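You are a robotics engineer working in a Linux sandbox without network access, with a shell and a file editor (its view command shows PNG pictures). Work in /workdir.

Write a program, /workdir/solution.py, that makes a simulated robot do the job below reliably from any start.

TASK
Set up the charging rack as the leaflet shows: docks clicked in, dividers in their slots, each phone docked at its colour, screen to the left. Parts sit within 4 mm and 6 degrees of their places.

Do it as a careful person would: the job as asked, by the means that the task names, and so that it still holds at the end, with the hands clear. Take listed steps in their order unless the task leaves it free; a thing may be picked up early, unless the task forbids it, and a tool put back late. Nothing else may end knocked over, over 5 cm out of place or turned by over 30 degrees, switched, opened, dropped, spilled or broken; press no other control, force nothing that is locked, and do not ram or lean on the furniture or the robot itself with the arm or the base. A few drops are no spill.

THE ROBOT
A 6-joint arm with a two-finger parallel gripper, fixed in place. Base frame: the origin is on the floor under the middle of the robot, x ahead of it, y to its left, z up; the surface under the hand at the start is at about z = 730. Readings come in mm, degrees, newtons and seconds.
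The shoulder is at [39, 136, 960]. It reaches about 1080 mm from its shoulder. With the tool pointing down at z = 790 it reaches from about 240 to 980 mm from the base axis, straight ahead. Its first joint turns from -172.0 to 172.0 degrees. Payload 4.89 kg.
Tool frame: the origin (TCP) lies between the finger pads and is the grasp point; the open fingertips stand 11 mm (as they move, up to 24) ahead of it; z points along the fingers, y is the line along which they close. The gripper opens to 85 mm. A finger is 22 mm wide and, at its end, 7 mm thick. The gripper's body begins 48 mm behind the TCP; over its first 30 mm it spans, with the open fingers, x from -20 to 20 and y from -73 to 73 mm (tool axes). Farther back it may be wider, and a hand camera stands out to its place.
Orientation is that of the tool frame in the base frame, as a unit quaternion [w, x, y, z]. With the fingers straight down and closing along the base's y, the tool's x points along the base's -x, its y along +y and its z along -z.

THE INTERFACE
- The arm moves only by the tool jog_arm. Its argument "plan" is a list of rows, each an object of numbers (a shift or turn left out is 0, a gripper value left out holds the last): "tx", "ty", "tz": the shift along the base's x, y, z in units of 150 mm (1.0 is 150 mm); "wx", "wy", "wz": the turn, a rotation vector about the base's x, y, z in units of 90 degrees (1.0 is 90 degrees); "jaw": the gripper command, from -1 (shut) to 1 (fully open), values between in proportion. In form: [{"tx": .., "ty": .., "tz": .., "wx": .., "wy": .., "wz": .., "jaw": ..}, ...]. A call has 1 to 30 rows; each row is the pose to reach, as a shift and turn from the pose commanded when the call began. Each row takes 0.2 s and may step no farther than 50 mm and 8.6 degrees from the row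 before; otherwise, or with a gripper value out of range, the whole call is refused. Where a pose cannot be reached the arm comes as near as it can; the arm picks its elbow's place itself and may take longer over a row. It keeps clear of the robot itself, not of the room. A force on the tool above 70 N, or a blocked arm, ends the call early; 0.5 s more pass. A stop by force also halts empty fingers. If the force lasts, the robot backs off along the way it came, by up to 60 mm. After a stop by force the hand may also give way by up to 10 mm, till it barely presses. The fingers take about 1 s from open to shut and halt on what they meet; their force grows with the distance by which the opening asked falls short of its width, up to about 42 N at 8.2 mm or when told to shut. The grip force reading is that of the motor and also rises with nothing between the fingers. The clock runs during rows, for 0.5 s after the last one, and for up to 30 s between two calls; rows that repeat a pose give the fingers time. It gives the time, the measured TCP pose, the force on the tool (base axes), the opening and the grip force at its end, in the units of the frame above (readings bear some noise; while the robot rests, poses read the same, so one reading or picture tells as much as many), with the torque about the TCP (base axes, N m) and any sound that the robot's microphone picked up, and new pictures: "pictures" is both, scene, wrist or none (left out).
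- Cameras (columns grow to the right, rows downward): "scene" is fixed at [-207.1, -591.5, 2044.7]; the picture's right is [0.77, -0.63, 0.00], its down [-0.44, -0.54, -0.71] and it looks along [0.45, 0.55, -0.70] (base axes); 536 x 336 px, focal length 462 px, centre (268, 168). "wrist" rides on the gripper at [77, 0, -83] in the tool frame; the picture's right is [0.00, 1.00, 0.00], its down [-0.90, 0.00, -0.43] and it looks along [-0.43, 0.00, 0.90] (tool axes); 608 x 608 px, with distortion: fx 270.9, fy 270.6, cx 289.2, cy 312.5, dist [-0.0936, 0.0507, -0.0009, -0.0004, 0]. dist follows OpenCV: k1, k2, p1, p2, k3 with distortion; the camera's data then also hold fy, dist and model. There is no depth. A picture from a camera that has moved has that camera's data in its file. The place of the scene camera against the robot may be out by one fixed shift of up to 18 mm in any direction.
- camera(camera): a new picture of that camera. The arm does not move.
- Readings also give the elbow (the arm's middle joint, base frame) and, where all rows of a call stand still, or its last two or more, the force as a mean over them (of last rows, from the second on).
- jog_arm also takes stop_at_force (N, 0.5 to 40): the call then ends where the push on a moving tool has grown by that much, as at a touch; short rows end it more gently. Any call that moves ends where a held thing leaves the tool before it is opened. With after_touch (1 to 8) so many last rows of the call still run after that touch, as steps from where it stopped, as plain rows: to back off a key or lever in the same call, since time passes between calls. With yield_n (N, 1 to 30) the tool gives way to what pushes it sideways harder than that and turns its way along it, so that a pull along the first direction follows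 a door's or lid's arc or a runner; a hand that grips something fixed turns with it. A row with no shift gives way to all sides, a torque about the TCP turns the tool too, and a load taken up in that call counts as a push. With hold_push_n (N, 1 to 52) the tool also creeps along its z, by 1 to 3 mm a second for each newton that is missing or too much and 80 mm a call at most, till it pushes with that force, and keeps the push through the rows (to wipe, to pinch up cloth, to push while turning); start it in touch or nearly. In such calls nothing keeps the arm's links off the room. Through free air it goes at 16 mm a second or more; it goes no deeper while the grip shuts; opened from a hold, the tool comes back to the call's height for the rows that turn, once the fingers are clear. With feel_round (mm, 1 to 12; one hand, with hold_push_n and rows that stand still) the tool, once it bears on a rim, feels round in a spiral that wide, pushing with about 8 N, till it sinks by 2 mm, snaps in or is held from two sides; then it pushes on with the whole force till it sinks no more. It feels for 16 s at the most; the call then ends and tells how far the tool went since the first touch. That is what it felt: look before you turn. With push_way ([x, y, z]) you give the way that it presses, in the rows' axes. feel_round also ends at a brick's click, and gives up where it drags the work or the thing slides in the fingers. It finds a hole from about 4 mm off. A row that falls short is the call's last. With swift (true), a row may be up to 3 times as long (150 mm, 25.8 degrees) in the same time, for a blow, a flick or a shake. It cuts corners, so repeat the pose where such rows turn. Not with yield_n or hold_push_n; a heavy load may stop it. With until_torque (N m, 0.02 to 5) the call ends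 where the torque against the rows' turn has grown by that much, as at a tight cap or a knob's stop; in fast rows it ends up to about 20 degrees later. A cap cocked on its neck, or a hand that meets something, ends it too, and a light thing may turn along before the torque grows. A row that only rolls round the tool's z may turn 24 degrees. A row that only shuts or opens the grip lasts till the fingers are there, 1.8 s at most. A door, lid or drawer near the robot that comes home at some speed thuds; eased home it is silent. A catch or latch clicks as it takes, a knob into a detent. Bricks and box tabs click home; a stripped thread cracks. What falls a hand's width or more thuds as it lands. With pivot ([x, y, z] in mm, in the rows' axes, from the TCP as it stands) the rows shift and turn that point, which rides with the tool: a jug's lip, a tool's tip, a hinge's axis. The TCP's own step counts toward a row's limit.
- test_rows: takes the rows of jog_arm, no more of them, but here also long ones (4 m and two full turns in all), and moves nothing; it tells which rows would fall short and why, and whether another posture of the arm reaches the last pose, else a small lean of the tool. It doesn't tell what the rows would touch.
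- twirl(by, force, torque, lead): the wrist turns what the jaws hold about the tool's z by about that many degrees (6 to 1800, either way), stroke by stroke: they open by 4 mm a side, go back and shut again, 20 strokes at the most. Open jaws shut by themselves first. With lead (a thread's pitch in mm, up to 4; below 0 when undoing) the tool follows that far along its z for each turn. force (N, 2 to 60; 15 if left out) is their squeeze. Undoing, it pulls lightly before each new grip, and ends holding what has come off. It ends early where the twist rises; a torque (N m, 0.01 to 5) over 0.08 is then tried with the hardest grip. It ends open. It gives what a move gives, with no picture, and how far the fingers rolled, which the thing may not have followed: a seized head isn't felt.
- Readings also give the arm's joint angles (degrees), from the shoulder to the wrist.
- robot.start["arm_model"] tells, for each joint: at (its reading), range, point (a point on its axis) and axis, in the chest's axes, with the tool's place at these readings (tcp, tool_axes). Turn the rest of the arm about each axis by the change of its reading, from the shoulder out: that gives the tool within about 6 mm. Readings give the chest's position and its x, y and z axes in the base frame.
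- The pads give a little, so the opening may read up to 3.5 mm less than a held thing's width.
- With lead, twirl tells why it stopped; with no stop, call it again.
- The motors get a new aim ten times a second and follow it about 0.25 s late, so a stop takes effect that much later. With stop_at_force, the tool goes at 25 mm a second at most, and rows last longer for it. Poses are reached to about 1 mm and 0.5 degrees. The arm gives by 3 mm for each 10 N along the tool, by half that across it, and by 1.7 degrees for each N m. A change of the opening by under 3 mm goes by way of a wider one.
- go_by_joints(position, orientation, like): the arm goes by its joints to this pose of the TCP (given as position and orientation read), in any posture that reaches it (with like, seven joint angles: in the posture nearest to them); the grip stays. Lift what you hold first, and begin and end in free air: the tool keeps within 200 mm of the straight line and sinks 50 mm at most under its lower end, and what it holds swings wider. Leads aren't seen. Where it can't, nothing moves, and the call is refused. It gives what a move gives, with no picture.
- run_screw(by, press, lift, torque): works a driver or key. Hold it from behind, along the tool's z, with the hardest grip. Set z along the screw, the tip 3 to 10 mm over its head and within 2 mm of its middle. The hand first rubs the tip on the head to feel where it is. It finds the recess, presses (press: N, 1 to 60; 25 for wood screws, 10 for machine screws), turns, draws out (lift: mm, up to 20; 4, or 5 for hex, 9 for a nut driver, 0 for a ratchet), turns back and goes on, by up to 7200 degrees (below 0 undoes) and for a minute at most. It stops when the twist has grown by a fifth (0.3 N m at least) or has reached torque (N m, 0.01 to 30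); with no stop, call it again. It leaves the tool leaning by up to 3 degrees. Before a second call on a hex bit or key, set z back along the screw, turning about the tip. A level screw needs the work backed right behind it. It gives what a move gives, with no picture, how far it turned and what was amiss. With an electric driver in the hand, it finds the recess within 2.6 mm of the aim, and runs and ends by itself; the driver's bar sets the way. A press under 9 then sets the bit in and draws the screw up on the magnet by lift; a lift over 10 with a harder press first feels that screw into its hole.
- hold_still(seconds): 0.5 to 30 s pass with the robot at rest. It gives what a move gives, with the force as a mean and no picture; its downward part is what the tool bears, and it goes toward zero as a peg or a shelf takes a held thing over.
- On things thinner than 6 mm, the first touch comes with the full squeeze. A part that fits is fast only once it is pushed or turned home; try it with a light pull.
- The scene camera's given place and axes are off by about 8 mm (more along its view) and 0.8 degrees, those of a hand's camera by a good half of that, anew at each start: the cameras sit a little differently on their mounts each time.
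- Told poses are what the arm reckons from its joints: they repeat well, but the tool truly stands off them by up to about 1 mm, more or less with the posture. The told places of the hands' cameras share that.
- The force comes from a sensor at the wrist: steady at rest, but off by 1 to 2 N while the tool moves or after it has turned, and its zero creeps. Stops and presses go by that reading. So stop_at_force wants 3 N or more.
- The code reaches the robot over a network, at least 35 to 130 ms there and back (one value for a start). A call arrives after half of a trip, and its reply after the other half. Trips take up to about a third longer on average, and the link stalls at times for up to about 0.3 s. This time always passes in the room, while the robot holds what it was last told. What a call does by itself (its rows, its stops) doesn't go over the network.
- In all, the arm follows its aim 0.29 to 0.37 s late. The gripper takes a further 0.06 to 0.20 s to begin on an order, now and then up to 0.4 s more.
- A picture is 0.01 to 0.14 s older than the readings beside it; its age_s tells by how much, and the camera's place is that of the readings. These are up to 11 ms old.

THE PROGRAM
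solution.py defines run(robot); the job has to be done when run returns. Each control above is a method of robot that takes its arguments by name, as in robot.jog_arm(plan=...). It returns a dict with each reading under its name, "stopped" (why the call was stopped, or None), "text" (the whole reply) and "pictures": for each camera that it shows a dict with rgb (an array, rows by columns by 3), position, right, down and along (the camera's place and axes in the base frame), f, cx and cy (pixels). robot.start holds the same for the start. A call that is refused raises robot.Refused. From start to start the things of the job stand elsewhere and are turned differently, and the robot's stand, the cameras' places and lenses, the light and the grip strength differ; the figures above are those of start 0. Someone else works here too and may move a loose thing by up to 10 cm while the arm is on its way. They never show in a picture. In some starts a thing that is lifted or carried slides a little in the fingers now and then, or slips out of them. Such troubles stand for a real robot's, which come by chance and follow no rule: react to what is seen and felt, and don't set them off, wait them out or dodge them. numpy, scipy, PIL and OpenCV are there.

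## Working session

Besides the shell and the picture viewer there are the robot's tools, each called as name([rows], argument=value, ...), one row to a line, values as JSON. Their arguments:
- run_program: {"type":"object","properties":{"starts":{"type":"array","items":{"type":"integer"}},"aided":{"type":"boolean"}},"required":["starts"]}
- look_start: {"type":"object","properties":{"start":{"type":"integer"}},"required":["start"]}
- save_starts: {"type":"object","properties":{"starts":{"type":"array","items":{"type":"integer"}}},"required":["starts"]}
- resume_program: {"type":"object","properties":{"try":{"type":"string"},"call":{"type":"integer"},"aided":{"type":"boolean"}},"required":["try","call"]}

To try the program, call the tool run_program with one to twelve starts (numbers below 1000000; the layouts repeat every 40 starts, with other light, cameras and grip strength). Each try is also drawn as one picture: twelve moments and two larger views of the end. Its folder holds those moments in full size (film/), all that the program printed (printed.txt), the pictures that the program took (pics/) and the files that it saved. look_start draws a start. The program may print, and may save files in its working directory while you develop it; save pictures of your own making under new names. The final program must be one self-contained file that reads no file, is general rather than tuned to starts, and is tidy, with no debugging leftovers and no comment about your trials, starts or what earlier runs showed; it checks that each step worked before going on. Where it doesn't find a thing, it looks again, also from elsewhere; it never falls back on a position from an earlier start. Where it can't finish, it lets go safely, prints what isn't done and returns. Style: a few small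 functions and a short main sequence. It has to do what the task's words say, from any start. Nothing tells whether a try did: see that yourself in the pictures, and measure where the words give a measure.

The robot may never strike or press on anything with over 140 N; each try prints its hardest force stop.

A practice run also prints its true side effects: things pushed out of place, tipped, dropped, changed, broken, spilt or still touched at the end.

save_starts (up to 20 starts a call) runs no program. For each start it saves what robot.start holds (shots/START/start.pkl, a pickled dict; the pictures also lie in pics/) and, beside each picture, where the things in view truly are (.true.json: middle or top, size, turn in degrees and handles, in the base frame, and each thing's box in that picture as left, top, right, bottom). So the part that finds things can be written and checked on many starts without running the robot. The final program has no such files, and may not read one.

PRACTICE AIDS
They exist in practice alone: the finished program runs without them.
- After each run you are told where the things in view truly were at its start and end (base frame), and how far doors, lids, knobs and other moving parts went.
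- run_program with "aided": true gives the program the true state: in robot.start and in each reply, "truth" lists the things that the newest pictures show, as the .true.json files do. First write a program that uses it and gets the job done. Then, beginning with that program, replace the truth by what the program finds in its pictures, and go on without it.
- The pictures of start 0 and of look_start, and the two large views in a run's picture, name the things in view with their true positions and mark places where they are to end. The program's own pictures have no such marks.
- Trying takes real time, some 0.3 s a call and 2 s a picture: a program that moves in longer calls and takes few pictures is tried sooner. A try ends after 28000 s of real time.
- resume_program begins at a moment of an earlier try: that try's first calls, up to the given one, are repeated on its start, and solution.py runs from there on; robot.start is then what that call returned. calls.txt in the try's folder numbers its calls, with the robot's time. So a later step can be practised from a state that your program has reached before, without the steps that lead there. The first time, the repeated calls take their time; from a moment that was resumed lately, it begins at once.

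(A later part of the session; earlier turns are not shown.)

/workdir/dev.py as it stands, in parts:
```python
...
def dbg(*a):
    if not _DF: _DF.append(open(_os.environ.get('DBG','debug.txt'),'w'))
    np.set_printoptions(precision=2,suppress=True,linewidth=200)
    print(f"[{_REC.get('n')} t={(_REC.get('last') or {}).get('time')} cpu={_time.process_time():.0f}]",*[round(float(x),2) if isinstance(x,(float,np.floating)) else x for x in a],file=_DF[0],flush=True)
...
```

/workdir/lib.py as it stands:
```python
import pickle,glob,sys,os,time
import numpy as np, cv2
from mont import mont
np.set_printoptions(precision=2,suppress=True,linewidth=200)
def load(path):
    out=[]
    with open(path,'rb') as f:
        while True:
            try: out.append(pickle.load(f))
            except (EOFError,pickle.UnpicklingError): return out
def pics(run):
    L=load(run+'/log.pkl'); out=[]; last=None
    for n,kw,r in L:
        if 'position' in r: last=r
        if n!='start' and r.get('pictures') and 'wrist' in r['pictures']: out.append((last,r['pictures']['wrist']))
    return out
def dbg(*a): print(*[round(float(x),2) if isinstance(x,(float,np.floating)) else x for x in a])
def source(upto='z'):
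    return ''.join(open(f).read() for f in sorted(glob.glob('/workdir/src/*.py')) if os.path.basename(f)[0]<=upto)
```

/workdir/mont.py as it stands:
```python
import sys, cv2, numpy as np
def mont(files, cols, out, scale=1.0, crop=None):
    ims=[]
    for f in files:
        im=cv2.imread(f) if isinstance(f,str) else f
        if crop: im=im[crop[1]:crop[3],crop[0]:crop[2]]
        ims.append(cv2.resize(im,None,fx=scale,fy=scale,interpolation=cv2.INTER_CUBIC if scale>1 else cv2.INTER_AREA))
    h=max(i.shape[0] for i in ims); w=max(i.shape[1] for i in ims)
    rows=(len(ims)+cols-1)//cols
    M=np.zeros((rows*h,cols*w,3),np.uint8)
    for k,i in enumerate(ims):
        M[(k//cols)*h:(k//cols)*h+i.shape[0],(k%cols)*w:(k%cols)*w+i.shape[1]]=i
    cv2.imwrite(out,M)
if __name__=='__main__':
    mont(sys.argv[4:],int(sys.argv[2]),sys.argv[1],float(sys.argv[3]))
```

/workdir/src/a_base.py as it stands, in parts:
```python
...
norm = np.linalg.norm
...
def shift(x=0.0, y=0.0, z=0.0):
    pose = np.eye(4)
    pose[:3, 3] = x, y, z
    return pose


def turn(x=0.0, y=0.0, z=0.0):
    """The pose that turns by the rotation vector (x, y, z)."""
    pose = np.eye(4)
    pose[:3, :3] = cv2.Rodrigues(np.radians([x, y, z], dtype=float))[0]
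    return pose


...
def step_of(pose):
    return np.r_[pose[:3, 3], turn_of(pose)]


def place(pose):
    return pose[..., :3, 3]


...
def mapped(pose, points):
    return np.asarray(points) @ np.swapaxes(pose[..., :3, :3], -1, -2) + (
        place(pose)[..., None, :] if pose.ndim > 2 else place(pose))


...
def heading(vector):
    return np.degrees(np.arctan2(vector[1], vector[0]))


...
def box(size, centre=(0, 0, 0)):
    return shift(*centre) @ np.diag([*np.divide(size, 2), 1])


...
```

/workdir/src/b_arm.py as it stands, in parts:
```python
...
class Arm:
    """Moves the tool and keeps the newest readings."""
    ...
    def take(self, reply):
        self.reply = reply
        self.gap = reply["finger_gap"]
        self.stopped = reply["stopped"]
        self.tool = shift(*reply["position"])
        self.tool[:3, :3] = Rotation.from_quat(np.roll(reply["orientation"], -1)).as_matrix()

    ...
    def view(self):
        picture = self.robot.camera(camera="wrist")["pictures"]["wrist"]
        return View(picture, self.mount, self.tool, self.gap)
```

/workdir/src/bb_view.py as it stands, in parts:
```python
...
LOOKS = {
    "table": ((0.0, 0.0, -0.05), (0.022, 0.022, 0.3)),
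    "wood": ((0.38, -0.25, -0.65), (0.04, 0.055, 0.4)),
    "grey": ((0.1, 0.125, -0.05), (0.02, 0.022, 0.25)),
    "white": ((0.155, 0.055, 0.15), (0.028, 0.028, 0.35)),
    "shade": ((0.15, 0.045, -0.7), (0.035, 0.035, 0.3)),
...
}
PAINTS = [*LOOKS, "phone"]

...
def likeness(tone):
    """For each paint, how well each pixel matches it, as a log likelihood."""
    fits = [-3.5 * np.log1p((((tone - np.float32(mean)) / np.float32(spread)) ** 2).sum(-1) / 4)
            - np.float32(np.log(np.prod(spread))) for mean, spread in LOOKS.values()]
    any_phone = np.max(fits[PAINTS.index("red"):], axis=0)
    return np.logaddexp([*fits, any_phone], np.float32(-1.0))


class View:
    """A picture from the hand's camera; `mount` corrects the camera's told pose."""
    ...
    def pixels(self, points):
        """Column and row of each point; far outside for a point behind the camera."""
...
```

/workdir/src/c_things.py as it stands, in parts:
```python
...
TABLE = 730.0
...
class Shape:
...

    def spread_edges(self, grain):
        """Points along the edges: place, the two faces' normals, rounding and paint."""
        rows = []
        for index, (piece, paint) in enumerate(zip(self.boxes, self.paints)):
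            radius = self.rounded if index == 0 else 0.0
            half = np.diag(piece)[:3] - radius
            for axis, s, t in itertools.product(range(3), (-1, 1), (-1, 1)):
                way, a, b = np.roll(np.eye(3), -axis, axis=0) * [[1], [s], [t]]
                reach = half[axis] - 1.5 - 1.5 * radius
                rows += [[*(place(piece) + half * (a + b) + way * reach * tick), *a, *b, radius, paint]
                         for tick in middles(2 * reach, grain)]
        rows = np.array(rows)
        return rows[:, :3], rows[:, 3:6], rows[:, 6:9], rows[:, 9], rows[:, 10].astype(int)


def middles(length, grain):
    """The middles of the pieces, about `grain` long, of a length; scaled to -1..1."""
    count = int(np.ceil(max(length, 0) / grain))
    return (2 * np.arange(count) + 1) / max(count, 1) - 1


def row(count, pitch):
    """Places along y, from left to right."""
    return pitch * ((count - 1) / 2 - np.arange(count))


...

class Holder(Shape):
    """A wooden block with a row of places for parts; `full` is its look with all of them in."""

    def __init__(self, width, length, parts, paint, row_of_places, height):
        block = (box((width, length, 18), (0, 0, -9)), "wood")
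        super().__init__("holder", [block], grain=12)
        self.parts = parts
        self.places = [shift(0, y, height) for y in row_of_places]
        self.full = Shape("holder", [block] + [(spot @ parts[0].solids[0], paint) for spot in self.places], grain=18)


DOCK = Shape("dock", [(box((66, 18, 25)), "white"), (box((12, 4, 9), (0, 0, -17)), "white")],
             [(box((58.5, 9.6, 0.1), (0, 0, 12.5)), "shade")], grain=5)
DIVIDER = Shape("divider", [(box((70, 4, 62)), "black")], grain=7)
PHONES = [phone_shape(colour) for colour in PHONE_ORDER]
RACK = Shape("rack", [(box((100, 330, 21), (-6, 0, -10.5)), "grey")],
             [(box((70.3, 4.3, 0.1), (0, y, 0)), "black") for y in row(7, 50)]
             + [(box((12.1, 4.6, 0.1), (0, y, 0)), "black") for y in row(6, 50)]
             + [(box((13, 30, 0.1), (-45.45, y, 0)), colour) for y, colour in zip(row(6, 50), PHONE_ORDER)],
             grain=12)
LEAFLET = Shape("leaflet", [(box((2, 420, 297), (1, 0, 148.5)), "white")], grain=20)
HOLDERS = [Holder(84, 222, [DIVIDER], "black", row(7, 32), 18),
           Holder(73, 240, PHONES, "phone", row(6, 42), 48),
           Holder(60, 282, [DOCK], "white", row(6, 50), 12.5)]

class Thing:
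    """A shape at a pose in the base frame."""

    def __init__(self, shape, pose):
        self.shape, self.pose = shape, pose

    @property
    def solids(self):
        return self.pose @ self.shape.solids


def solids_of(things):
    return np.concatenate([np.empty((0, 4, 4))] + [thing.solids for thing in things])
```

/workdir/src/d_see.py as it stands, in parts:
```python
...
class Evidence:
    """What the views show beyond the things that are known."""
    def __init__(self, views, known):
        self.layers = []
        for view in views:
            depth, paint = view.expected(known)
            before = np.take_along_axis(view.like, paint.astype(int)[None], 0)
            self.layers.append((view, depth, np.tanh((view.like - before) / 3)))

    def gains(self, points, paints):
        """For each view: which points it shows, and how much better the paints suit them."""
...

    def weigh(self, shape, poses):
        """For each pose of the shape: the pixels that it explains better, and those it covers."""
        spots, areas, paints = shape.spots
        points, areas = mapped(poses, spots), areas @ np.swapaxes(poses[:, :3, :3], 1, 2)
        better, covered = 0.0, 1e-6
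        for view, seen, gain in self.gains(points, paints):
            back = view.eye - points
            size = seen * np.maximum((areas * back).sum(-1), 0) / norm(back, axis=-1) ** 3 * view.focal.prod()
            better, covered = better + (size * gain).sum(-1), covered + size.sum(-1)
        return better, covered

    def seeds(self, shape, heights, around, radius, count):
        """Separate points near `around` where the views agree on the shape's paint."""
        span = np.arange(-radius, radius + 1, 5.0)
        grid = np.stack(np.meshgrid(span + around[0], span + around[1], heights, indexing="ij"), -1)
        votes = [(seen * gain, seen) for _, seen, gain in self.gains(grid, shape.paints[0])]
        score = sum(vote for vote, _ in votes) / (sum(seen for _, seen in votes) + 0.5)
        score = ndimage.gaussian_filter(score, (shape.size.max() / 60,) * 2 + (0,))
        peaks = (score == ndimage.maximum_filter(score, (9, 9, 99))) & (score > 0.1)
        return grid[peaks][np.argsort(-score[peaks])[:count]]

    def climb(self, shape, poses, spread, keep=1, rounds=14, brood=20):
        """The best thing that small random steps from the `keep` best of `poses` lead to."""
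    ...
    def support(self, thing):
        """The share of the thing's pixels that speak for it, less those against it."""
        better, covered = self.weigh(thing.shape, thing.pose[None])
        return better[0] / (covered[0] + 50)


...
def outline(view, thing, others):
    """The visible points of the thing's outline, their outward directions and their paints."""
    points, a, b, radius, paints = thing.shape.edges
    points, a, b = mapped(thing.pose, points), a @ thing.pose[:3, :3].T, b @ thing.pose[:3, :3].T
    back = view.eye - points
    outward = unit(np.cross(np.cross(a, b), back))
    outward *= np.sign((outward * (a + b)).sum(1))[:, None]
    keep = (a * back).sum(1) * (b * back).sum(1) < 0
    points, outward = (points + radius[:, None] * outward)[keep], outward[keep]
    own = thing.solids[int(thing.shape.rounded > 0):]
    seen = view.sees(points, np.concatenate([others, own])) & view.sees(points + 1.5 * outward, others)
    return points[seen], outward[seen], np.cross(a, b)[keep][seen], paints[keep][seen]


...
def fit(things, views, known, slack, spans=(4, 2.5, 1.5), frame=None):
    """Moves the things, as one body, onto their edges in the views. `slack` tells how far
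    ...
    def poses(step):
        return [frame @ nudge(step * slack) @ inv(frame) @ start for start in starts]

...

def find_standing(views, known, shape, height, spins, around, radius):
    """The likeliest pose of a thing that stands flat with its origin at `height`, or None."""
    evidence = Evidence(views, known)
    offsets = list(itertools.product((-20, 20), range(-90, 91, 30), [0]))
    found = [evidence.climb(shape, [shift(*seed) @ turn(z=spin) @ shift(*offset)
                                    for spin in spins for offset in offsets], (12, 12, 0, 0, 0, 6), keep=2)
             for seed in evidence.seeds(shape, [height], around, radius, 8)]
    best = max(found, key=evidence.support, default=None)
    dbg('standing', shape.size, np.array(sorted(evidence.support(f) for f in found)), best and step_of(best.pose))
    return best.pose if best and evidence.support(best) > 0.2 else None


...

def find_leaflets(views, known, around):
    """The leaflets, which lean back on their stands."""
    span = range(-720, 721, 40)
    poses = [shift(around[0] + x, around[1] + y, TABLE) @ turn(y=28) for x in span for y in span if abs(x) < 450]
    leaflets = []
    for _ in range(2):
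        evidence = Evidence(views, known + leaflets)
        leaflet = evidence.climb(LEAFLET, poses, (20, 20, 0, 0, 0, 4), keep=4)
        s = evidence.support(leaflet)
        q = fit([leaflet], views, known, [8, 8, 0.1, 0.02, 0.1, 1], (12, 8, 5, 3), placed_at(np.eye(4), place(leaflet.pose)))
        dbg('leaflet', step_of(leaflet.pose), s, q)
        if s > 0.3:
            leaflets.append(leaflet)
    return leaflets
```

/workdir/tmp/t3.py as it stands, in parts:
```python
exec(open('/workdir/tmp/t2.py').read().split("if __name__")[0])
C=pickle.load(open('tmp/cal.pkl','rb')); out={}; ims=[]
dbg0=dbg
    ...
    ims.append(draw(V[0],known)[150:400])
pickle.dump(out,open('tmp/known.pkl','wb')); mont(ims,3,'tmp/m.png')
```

View /workdir/tmp/m.png

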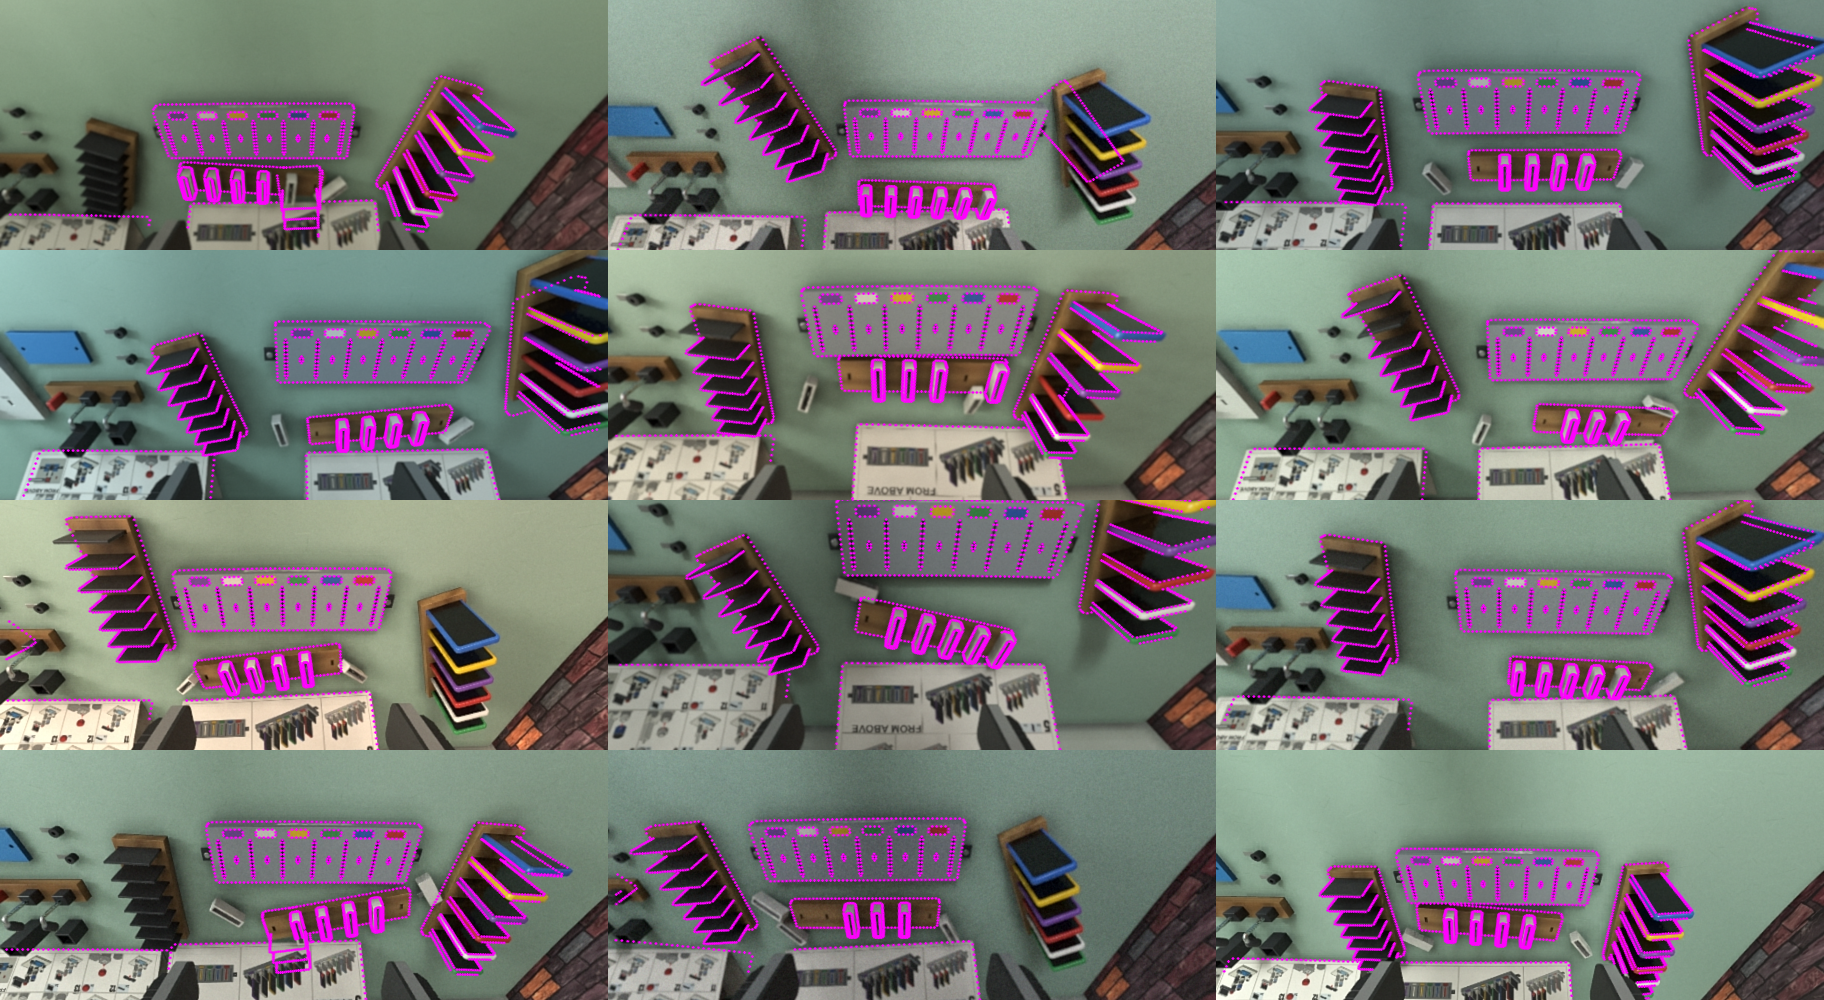

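```bash
cd /workdir; cat > kit.py <<'E'
import sys; sys.path.insert(0,'/workdir')
from lib import *
exec(compile(source(os.environ.get('UPTO','y')),'SRC','exec'))
def views(run,mount=np.eye(4),which=None):
    a=Arm.__new__(Arm); out=[]
    P=pics(run)
    for last,p in (P if which is None else [P[k] for k in which]):
        a.take(last); out.append(View(p,mount,a.tool,a.gap))
    return out
def draw(view,things,scale=1,crop=None,known=None):
    im=cv2.resize(view.image[...,::-1].astype(np.uint8),None,fx=scale,fy=scale,interpolation=cv2.INTER_CUBIC)
    for t in things:
        p=outline(view,t,solids_of(set(known or things)-{t}))[0]
        for u,v in view.pixels(p): cv2.circle(im,(int(((u+.5)*scale-.5)*16),int(((v+.5)*scale-.5)*16)),10,(255,0,255),-1,cv2.LINE_AA,4)
    return im if crop is None else im[int(crop[1]*scale):int(crop[3]*scale),int(crop[0]*scale):int(crop[2]*scale)]
def around_crop(view,things,point,size=70,out=300,known=None):
    s=out/(2*size); im=draw(view,things,s,known=known); u,v=(view.pixels(np.array(point,float))*s).astype(int)
    im=cv2.copyMakeBorder(im,out,out,out,out,cv2.BORDER_CONSTANT); u=np.clip(u,-out//2,im.shape[1]-2*out+out//2); v=np.clip(v,-out//2,im.shape[0]-2*out+out//2)
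    return im[v+out-out//2:v+out+out//2,u+out-out//2:u+out+out//2]
def classes(v):
    pal=np.array([(150,200,150),(40,90,140),(160,140,130),(255,255,255),(120,120,120),(0,0,0),(60,0,60),(0,0,255),(255,0,0),(0,160,0),(0,255,255),(255,0,160),(0,128,255)],np.uint8)
    c=v.like[:12].argmax(0); c[v.like[:12].max(0)<0]=12; return pal[c]
ALL=[RACK,DOCK,DIVIDER,LEAFLET,*PHONES,*HOLDERS]
def pack(things): return [(ALL.index(t.shape),t.pose) for t in things]
def unpack(rows): return [Thing(ALL[k],p) for k,p in rows]
E
cat > tmp/t5.py <<'E'
from kit import *
C=pickle.load(open('tmp/cal.pkl','rb'));K=pickle.load(open('tmp/known.pkl','rb'))
r='runs/010_start86'; V=views(r,C[r][0],(0,3,10))
b=[Thing(PHONES[1],p) for k,s,c,p in K[r] if k=='phone' and c==PAINTS.index('blue')][0]
for v in V:
    e=Evidence([v],[])
    print(e.weigh(b.shape,np.array([b.pose,b.pose@turn(z=180)])))
print(b.pose, np.bincount(b.shape.spots[2]))
mont([draw(v,[b])[:420] for v in V]+[classes(v)[:420] for v in V],3,'tmp/m.png')
E
PYTHONPATH=. python tmp/t5.py
```

```text
Traceback (most recent call last):
  File "/workdir/tmp/t5.py", line 1, in <module>
    from kit import *
  File "/workdir/kit.py", line 2, in <module>
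    from lib import *
  File "/workdir/lib.py", line 2, in <module>
    import numpy as np, cv2
ModuleNotFoundError: No module named 'cv2'
```

View /workdir/tmp/m.png

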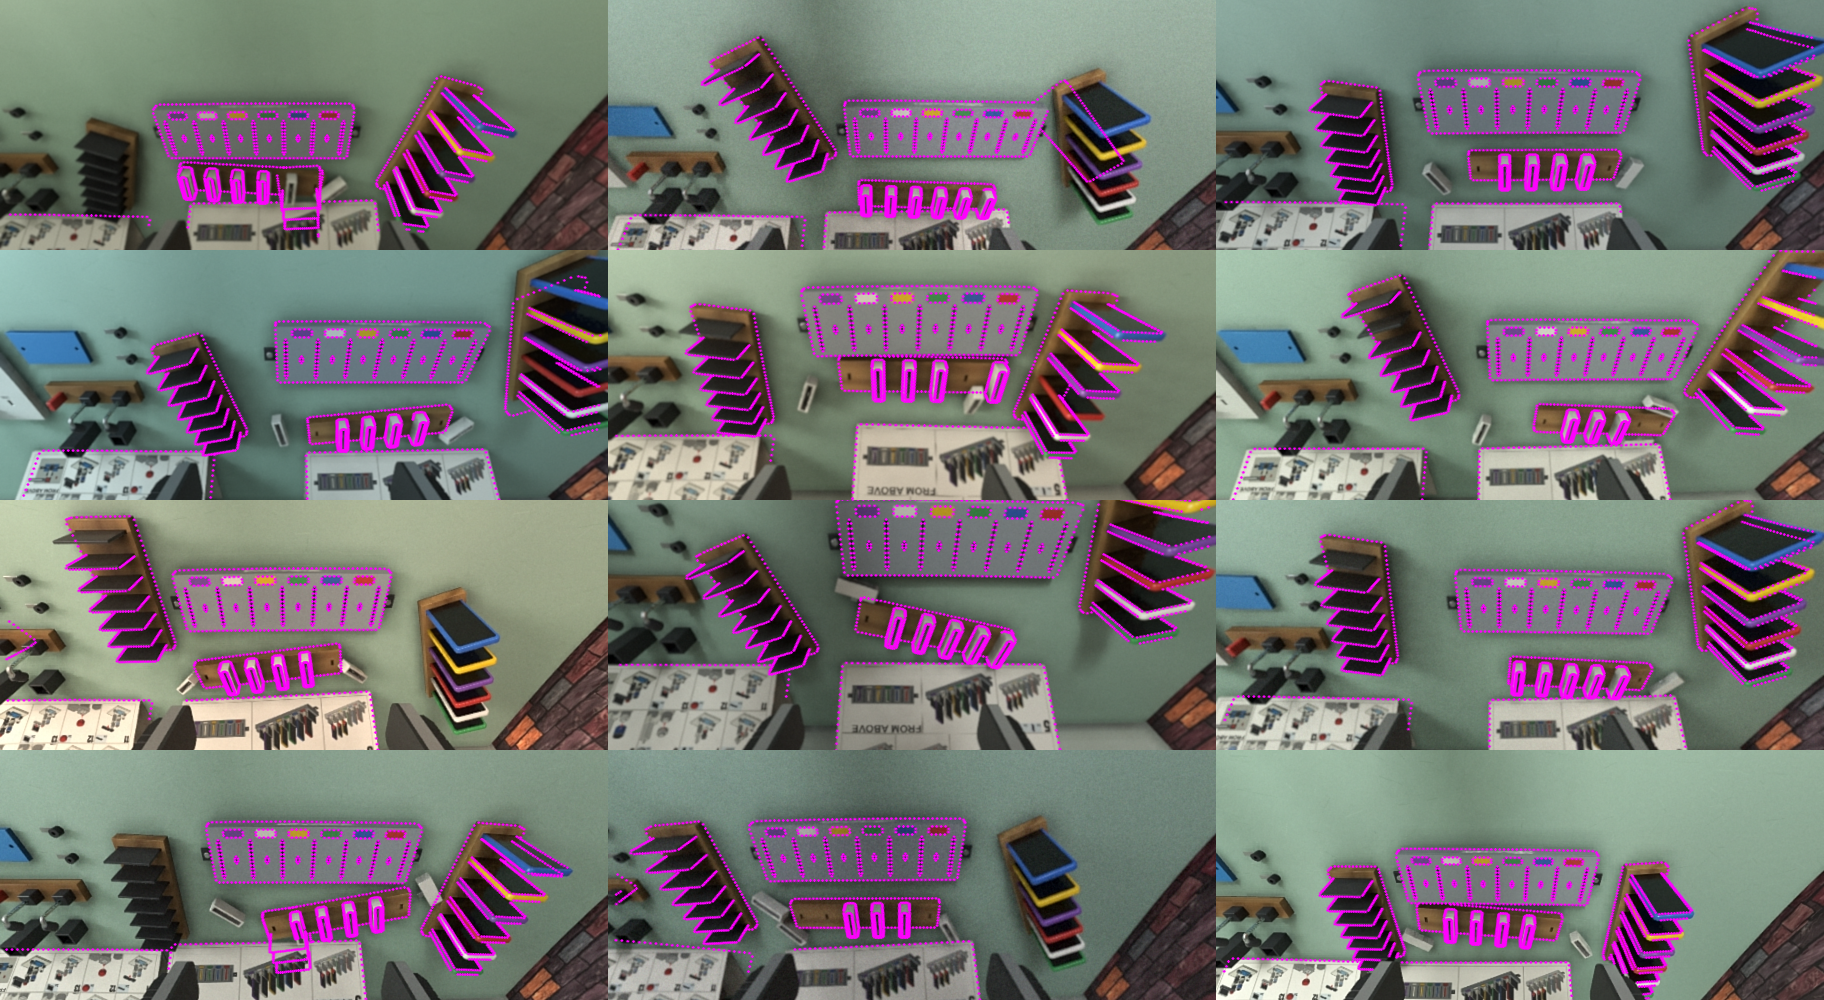

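```bash
cd /workdir; printf '#!/bin/sh\ncd /workdir; PYTHONPATH=/workdir:$PYTHONPATH exec python -W ignore "$@"\n' > py; chmod +x py; ./py tmp/t5.py
```

```text
(array([ 38.53, 600.32]), array([1530.48, 1530.48]))
(array([405.23, 208.83]), array([999.87, 999.87]))
(array([2427.02, 1572.4 ]), array([4653.57, 4653.57]))
[[  0.51   0.86  -0.   553.54]
 [ -0.86   0.51  -0.   572.66]
 [  0.     0.     1.   795.86]
 [  0.     0.     0.     1.  ]] [  0   0   0   0   0   0 112   0 240]
```

View /workdir/tmp/m.png

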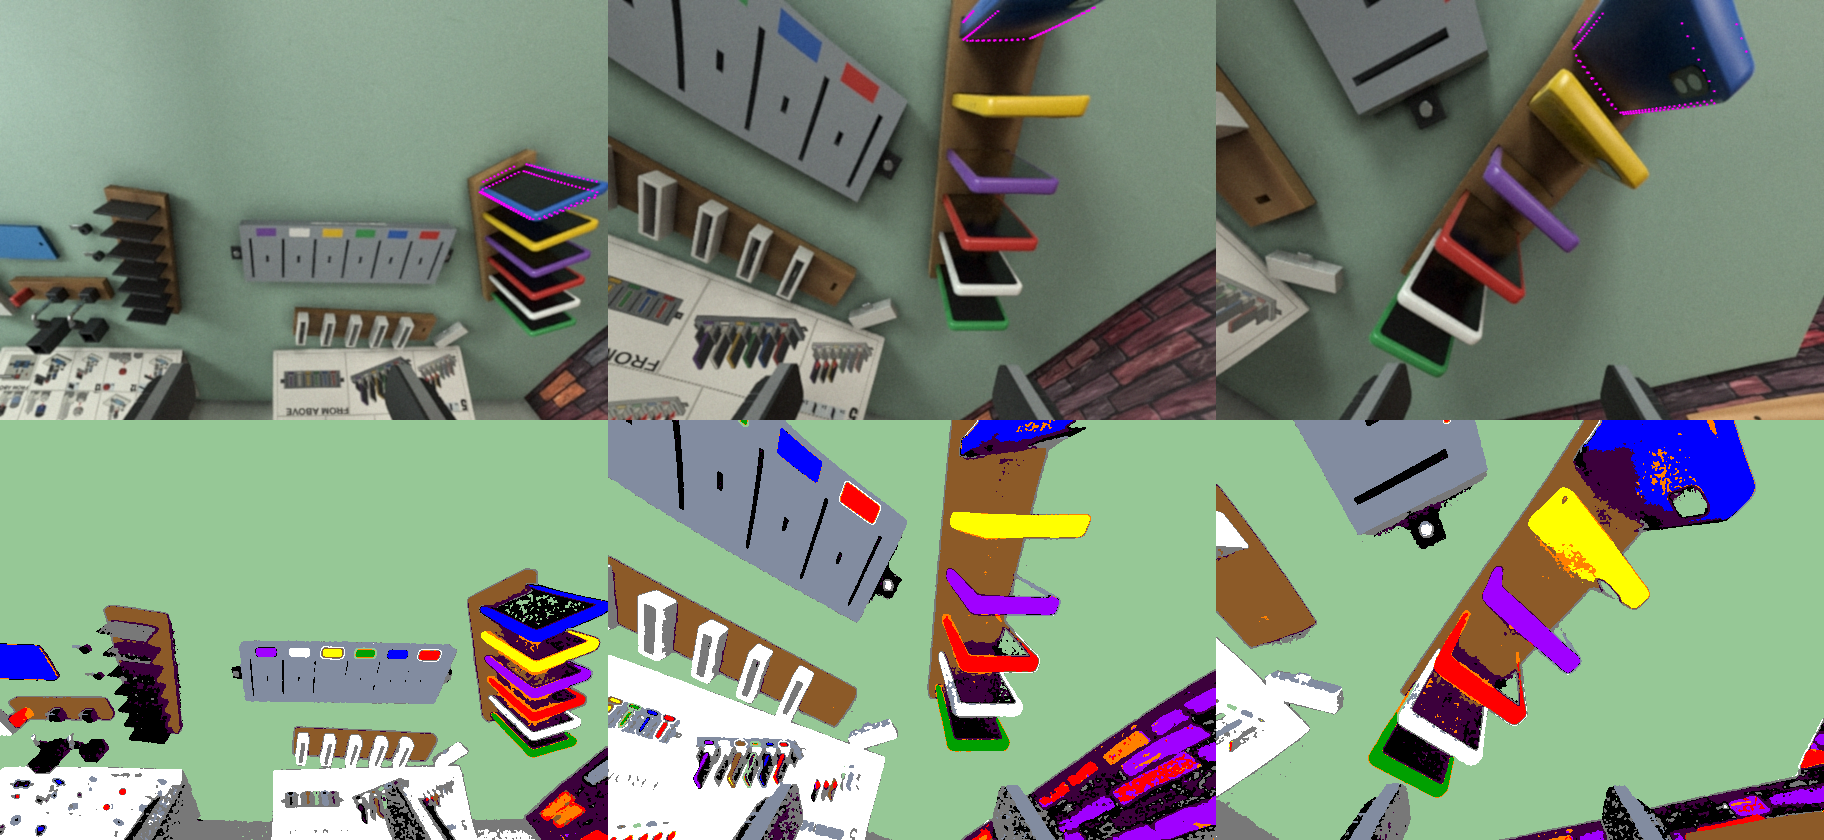

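```bash
cd /workdir; python - <<'E'
p='/workdir/src/c_things.py'; t=open(p).read()
i=t.index('    def spread_edges'); j=t.index('def middles')
t=t[:i]+'''    def spread_edges(self, grain):
        """Points along the edges: place, the normals of the two faces, and the box's number."""
        rows = []
        for index, piece in enumerate(self.boxes):
            radius = self.rounded if index == 0 else 0.0
            half = np.diag(piece)[:3] - radius
            for axis, s, t in itertools.product(range(3), (-1, 1), (-1, 1)):
                way, a, b = np.roll(np.eye(3), -axis, axis=0) * [[1], [s], [t]]
                reach = half[axis] - 1.5 - 1.5 * radius
                rows += [[*(place(piece) + half * (a + b) + way * reach * tick), *a, *b, index]
                         for tick in middles(2 * reach, grain) if PAINTS[self.paints[index]] != "glass"]
        rows = np.array(rows)
        return rows[:, :3], rows[:, 3:6], rows[:, 6:9], rows[:, 9].astype(int)


'''+t[j:]
i=t.index('HOLDERS = ['); j=t.index('class Thing')
t=t[:i]+'''HOLDERS = [Holder(60, 282, [DOCK], "white", row(6, 50), 12.5),
           Holder(84, 222, [DIVIDER], "black", row(7, 32), 18),
           Holder(73, 240, PHONES, "phone", row(6, 42), 48)]


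'''+t[j:]
open(p,'w').write(t)
p='/workdir/src/d_see.py'; t=open(p).read()
t=t.replace('''    points, a, b, radius, paints = thing.shape.edges
''','''    points, a, b, index = thing.shape.edges
    radius, paints = thing.shape.rounded * (index == 0), thing.shape.paints[index]
''')
t=t.replace('''            self.layers.append((view, depth, np.tanh((view.like - before) / 3)))
''','''            gain = np.tanh((view.like - before) / 3)
            gain[PAINTS.index("glass")] *= 0.3
            self.layers.append((view, depth, gain))
''')
i=t.index('    def weigh'); j=t.index('    def seeds')
t=t[:i]+'''    def weigh(self, shape, poses):
        """For each pose of the shape: the pixels that speak for it less those against it,
        and the pixels that have a say."""
        spots, areas, paints = shape.spots
        points, areas = mapped(poses, spots), areas @ np.swapaxes(poses[:, :3, :3], 1, 2)
        net, voting = 0.0, 0.0
        for view, seen, gain in self.gains(points, paints):
            back = view.eye - points
            size = seen * np.maximum((areas * back).sum(-1), 0) / norm(back, axis=-1) ** 3 * view.focal.prod()
            net, voting = net + (size * gain).sum(-1), voting + (size * (0.8 * np.abs(gain) + 0.2)).sum(-1)
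        return net, voting

'''+t[j:]
t=t.replace('''        better, covered = self.weigh(thing.shape, thing.pose[None])
        return better[0] / (covered[0] + 50)''','''        net, voting = self.weigh(thing.shape, thing.pose[None])
        return net[0] / (voting[0] + 50)''').replace('''"""The share of the thing's pixels that speak for it, less those against it."""''','''"""From 1, where all its pixels speak for the thing, to -1, where all speak against it."""''')
i=t.index('def find_standing'); j=t.index('def find_leaflets')
t=t[:i]+'''def standing(evidence, shape, height, spins, around):
    """Likely things of this shape that stand flat, with their origin at `height`."""
    offsets = list(itertools.product((-20, 20), range(-90, 91, 30), [0]))
    return [evidence.climb(shape, [shift(*seed) @ turn(z=spin) @ shift(*offset)
                                   for spin in spins for offset in offsets], (12, 12, 0, 0, 0, 6), keep=2)
            for seed in evidence.seeds(shape, [height], around, 450, 8)]


def find_holder(views, known, shape, around):
    """The holder of this shape, or None."""
    evidence = Evidence(views, known)

    def merit(holder):
        return min(evidence.support(holder), evidence.support(Thing(shape.full, holder.pose)))

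    found = standing(evidence, shape, TABLE + 18, range(0, 180, 15), around)
    holder = max(found, key=merit, default=None)
    dbg('holder', np.array(sorted(map(merit, found))))
    if holder is None or merit(holder) < 0.4:
        return None
    slid = [holder.pose @ shift(y=y) for y in range(-40, 41, 5)]
    holder.pose = evidence.climb(shape.full, slid, (4, 4, 0, 0, 0, 2), keep=3).pose
    fit([holder], views, known, [4, 4, 0.3, 0.1, 0.1, 2])
    return holder


def stock(views, known, holder):
    """The parts that stand in a holder."""
    evidence = Evidence(views, known)
    parts = [max((Thing(shape, holder.pose @ spot @ turn(z=spin)) for shape in holder.shape.parts for spin in (0, 180)),
                 key=evidence.worth) for spot in holder.shape.places]
    dbg('stock', ''.join(PAINTS[part.shape.paints[0]][0] for part in parts), np.array([evidence.support(part) for part in parts]))
    parts = [part for part in parts if evidence.support(part) > 0.3]
    fit([holder, *parts], views, [*known, *parts], [3, 3, 0.3, 0.1, 0.1, 1.5])
    return parts


'''+t[j:]
open(p,'w').write(t)
E
cat > tmp/t3.py <<'E'
from kit import *
import kit
C=pickle.load(open('tmp/cal.pkl','rb')); out={}; ims=[]
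kit.dbg=lambda *a: print(*a[1:],end=' ') if a[0] in ('holder','stock') else None
for r in sorted(glob.glob('runs/010_*'+(sys.argv[1] if len(sys.argv)>1 else ''))):
    V=views(r,C[r][0],range(4)); known=[Thing(RACK,C[r][1])]; T=pickle.load(open(r+'/truth.pkl','rb')); t0=time.time()
    print(r); c=place(known[0].pose)
    known+=find_leaflets(V,known,c); print([step_of(t.pose)[[0,1,5]] for t in known[1:]])
    for sh in HOLDERS:
        h=find_holder(V,known[:1]+known[3:],sh,c); known.append(h)
        ps=stock(V,known,h); known+=ps
        e=[]
        for p in ps:
            t=min([t for t in T if p.shape.kind in t['name']],key=lambda t:norm(t['centre']-place(p.pose)))
            e.append(np.r_[place(p.pose)-t['centre'],(heading(p.pose[:3,1])-t['yaw']+90)%180-90])
            if p.shape.kind=='phone' and (PAINTS[p.shape.paints[0]] not in t['name'] or p.pose[0,1]>0): print('WRONG',t['name'])
        print(np.median(e,0) if sh is not HOLDERS[0] else '')
    out[r]=pack(known)
    ims.append(draw(V[0],known)[150:400])
pickle.dump(out,open('tmp/known.pkl','wb')); mont(ims,3,'tmp/m.png')
E
./py tmp/t3.py | sed 's/0\././g; s/  */ /g; s/array//g'
```

```text
runs/010_start100
[([837.39, 268.49, -7.46]), ([ 977.41, -273.27, -.81])]
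[.21 .51 .51 .52 .73 .73 .73] wwwwww [-.81 .38 .32 .26 .26 .04] 
[-.23 .59 .6 .67] bbbbbbb [-.29 -.69 -.45 -.44 -.21 -.25 -.09] nan
[-.51 -.05 -.03] Traceback (most recent call last):
  File "/workdir/tmp/t3.py", line 11, in <module>
    ps=stock(V,known,h); known+=ps
  File "SRC", line 674, in stock
  File "SRC", line 476, in __init__
  File "SRC", line 350, in expected
AttributeError: 'NoneType' object has no attribute 'pose'
```

```bash
cd /workdir; python - <<'E'
p='/workdir/tmp/t3.py'; t=open(p).read()
l="    known+=find_leaflets(V,known,c); print([step_of(t.pose)[[0,1,5]] for t in known[1:]])\n"
t=t.replace(l,'').replace("    out[r]=",l.replace('known[1:]','known[-2:]')+"    out[r]=").replace('known[:1]+known[3:]','known')
open(p,'w').write(t)
E
./py tmp/t3.py | sed 's/\b0\././g; s/  */ /g; s/array//g'
```

```text
runs/010_start100
[.21 .51 .51 .52 .73 .73 .73] wwwwww [-.22 .63 .58 .51 .5 .41] 
[-.23 .59 .6 .67] bbbbbbb [-.29 -.69 -.45 -.44 -.21 -.25 -.02] nan
[-.51 -.05 -.03] Traceback (most recent call last):
  File "/workdir/tmp/t3.py", line 10, in <module>
    ps=stock(V,known,h); known+=ps
  File "SRC", line 674, in stock
  File "SRC", line 476, in __init__
  File "SRC", line 350, in expected
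AttributeError: 'NoneType' object has no attribute 'pose'
```

```bash
cd /workdir; cat > tmp/t5.py <<'E'
from kit import *
C=pickle.load(open('tmp/cal.pkl','rb'))
r='runs/010_start100'; V=views(r,C[r][0],range(4)); known=[Thing(RACK,C[r][1])]
ev=Evidence(V,known); sh=HOLDERS[0]
for h in standing(ev,sh,748,range(0,180,15),place(known[0].pose)): print(step_of(h.pose),ev.support(h),ev.support(Thing(sh.full,h.pose)))
h=find_holder(V,known,sh,place(known[0].pose)); print(step_of(h.pose))
E
./py tmp/t5.py
```

```text
[764.18 514.38 748.     0.     0.    76.73] 0.7190906799808221 0.5105651081864668
[842.79 205.61 748.     0.     0.   176.01] 0.7329930906943802 0.7847470969629372
[843.08 205.78 748.     0.     0.    -3.85] 0.7349466626633404 0.7851617338867221
[842.62 205.89 748.     0.     0.    -3.94] 0.7338754637406913 0.784375332865728
[ 803.21 -348.91  748.      0.      0.      3.94] 0.2203140159455004 0.2068192538082403
[848.34 -79.92 748.     0.     0.    66.  ] 0.5104702280558915 0.6366953841274042
[848.51 -80.33 748.     0.     0.    65.67] 0.5179511886111589 0.6327520655386953
holder [0.21 0.51 0.51 0.52 0.73 0.73 0.73]
[843.06 213.7  748.04  -0.    -0.01  -3.88]
```

```bash
cd /workdir; python - <<'E'
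p='/workdir/src/d_see.py'; t=open(p).read()
t=t.replace('''    slid = [holder.pose @ shift(y=y) for y in range(-40, 41, 5)]
    holder.pose = evidence.climb(shape.full, slid, (4, 4, 0, 0, 0, 2), keep=3).pose
    fit([holder], views, known, [4, 4, 0.3, 0.1, 0.1, 2])
''','''    dbg('holder', step_of(holder.pose)[[0,1,5]])
    fit([holder], views, known, [4, 8, 0.3, 0.1, 0.1, 2], (10, 6, 3, 2))
    dbg('holder', step_of(holder.pose)[[0,1,5]])
''').replace("dbg('holder', np.array(sorted(map(merit, found))))","dbg('holder', np.array(sorted(map(merit, found)))[-1])")
open(p,'w').write(t)
E
./py tmp/t3.py | sed 's/\b0\././g; s/  */ /g; s/array//g; s/\(\.[0-9]\)[0-9]*/\1/g'
```

```text
runs/010_start100
.7 [843.0 205.7 -3.8] [842.7 208.1 -3.8] wwwwww [-.4 .9 .9 .9 .8 .8] 
.6 [738.0 531.8 78.1] [740.5 533.5 76.9] bbbbbbb [-.2 -.6 -.4 -.4 -.2 -.2 -.0] nan
-.0 Traceback (most recent call last):
  File "/workdir/tmp/t3.py", line 10, in <module>
    ps=stock(V,known,h); known+=ps
  File "SRC", line 674, in stock
  File "SRC", line 476, in __init__
  File "SRC", line 350, in expected
AttributeError: 'NoneType' object has no attribute 'pose'
```

```bash
cd /workdir; python - <<'E'
p='/workdir/src/bb_view.py'; t=open(p).read()
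t=t.replace('PAINTS = [*LOOKS, "phone"]','PAINTS = list(LOOKS)')
t=t.replace('''    any_phone = np.max(fits[PAINTS.index("red"):], axis=0)
    return np.logaddexp([*fits, any_phone], np.float32(-1.0))''','''    return np.logaddexp(fits, np.float32(-1.0))''')
open(p,'w').write(t)
p='/workdir/src/c_things.py'; t=open(p).read()
i=t.index('class Holder'); j=t.index('DOCK = ')
t=t[:i]+'''class Holder(Shape):
    """A wooden block with a row of places for parts of these shapes."""

    def __init__(self, width, length, parts, count, pitch, height):
        super().__init__("holder", [(box((width, length, 18), (0, 0, -9)), "wood")], grain=10)
        self.parts = parts
        self.places = [shift(0, y, height) for y in row(count, pitch)]


'''+t[j:]
i=t.index('HOLDERS = ['); j=t.index('class Thing')
t=t[:i]+'''HOLDERS = [Holder(73, 240, PHONES, 6, 42, 48), Holder(60, 282, [DOCK], 6, 50, 12.5),
           Holder(84, 222, [DIVIDER], 7, 32, 18)]


'''+t[j:]
open(p,'w').write(t)
p='/workdir/src/d_see.py'; t=open(p).read()
t=t.replace('''        return min(evidence.support(holder), evidence.support(Thing(shape.full, holder.pose)))
''','''        parts = [[evidence.support(Thing(part, holder.pose @ spot)) for spot in shape.places] for part in shape.parts]
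        return min(evidence.support(holder), np.max(parts, axis=1).mean())
''').replace("np.array(sorted(map(merit, found)))[-1]","np.array(sorted(map(merit, found)))[::-1]")
open(p,'w').write(t)
E
sed -i 's/sh is not HOLDERS\[0\]/sh is not HOLDERS[1]/' tmp/t3.py; ./py tmp/t3.py | sed 's/\b0\././g; s/  */ /g; s/array//g; s/\(\.[0-9]\)[0-9]*/\1/g'
```

```text
runs/010_start100
[ .5 .4 .0 .0 -. -.1 -.1 -.1] [752.0 525.2 77.1] [748.3 526.0 76.9] byprwg [.6 .5 .6 .5 .5 .5] [ .5 -.2 .1 -.1]
[.7 .7 .7 .5 .5 .2] [842.8 210.7 176.0] [842.7 208.2 176.1] wwwwww [ .8 .8 .9 .9 .9 -.4 ] 
[ .6 .6 -.0] [817.8 -78.5 66.6] [817.1 -80.2 66.5] bbbbbbb [.7 .8 .9 .9 .9 .9 .9] [ 1.0 .4 -.1 .4]
[([921.7, 262.4, 1.5 ]), ([ 974.6, -248.4, -11.7])]
runs/010_start103
[ .4 .0 -.0 -.0 -.0 -.0 -.0 -.6] [733.5 622.7 115.2] [736.7 623.7 115.9] byprww [.6 .5 .6 .6 .5 .5] WRONG small white phone
WRONG small green phone
[-.0 -1.3 -.0 -.1 ]
[.6 .6 .6 .6 .1] [888.5 350.7 176.9 ] [888.7 350.0 177.2] wwwwww [.9 .9 .9 .9 .9 .9] 
[ .8 -.0] [690.5 96.2 111.4] [689.1 96.2 111.3] bbbbbbb [.8 .8 .8 .8 .8 .8 .7] [-1.1 -.1 -.5 .0]
[([952.7, 336.0, .9]), ([ 971.7, -138.1, -.4])]
runs/010_start105
[ .5 .3 -.3 -.4 -.4 -.4 -.4] [653.2 638.2 120.8] [656.1 641.2 121.6] byprwg [.7 .7 .5 .5 .6 .5] [ .0 .1 -.1 .0]
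[.7 .7 .7 .7 .5 .1] [807.4 362.3 -.1] [806.8 358. -.0] wwwwww [-.7 .9 .9 .9 .9 -.9] 
[ .7 -.1] [749.0 25.6 80.9] [754.6 23.6 80.6] bbbbbbb [.8 .7 .8 .8 .9 .9 .8] [ .1 1.0 -.3 .4]
[([927.4, 334.4, -.3]), ([ 926.5, -148.7, -.7])]
runs/010_start111
[ .5 .0 -.1 -.2 -.2 -.2 -.2 -.2] [641.1 679.4 114.6] [644.6 680.8 114.7] byprwg [.8 .7 .5 .5 .6 .6] [-.0 -1.0 .1 -.1]
[.7 .7 .7 .7 .4] [836.8 455.0 6.3] [837.0 453.9 6.5] wwwwww [-.4 .9 .9 .9 .9 -.9] 
[.7 .0] [756.6 117.0 103.4 ] [759.2 117.7 103.7 ] bbbbbbb [.8 .8 .8 .8 .8 .8 .8] [-.1 .0 -.2 -.2]
[([927.3, 521.0, .5]), ([ 926.1, -107.4, .0])]
runs/010_start113
[ .6 .6 .2 .0 -.2 -.2 -.2 -.2] [700.6 563.6 86.8] [698.8 563.6 86.9] byprwg [.6 .7 .5 .5 .5 .5] WRONG small white phone
[-.4 -1.9 -.1 -.0]
[.7 .7 .5] [719.2 326.5 -.5] [719.6 329.0 -1.6] wwwwww [ .9 -.7 .9 .9 .9 -.9] 
[.8 . ] [705.9 9.2 81.7 ] [709.3 8.2 81.5] bbbbbbb [.7 .4 .6 .7 .7 .8 .8] [-.2 -.9 -.3 .3]
[([852.4, 413.1 , -2.5]), ([ 875.0, -189.4, -.1])]
runs/010_start117
[ .3 .3 -.0 -.1 -.1 -.2 -.3 -.4] Traceback (most recent call last):
  File "/workdir/tmp/t3.py", line 10, in <module>
    ps=stock(V,known,h); known+=ps
  File "SRC", line 671, in stock
  File "SRC", line 472, in __init__
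  File "SRC", line 349, in expected
AttributeError: 'NoneType' object has no attribute 'pose'
```

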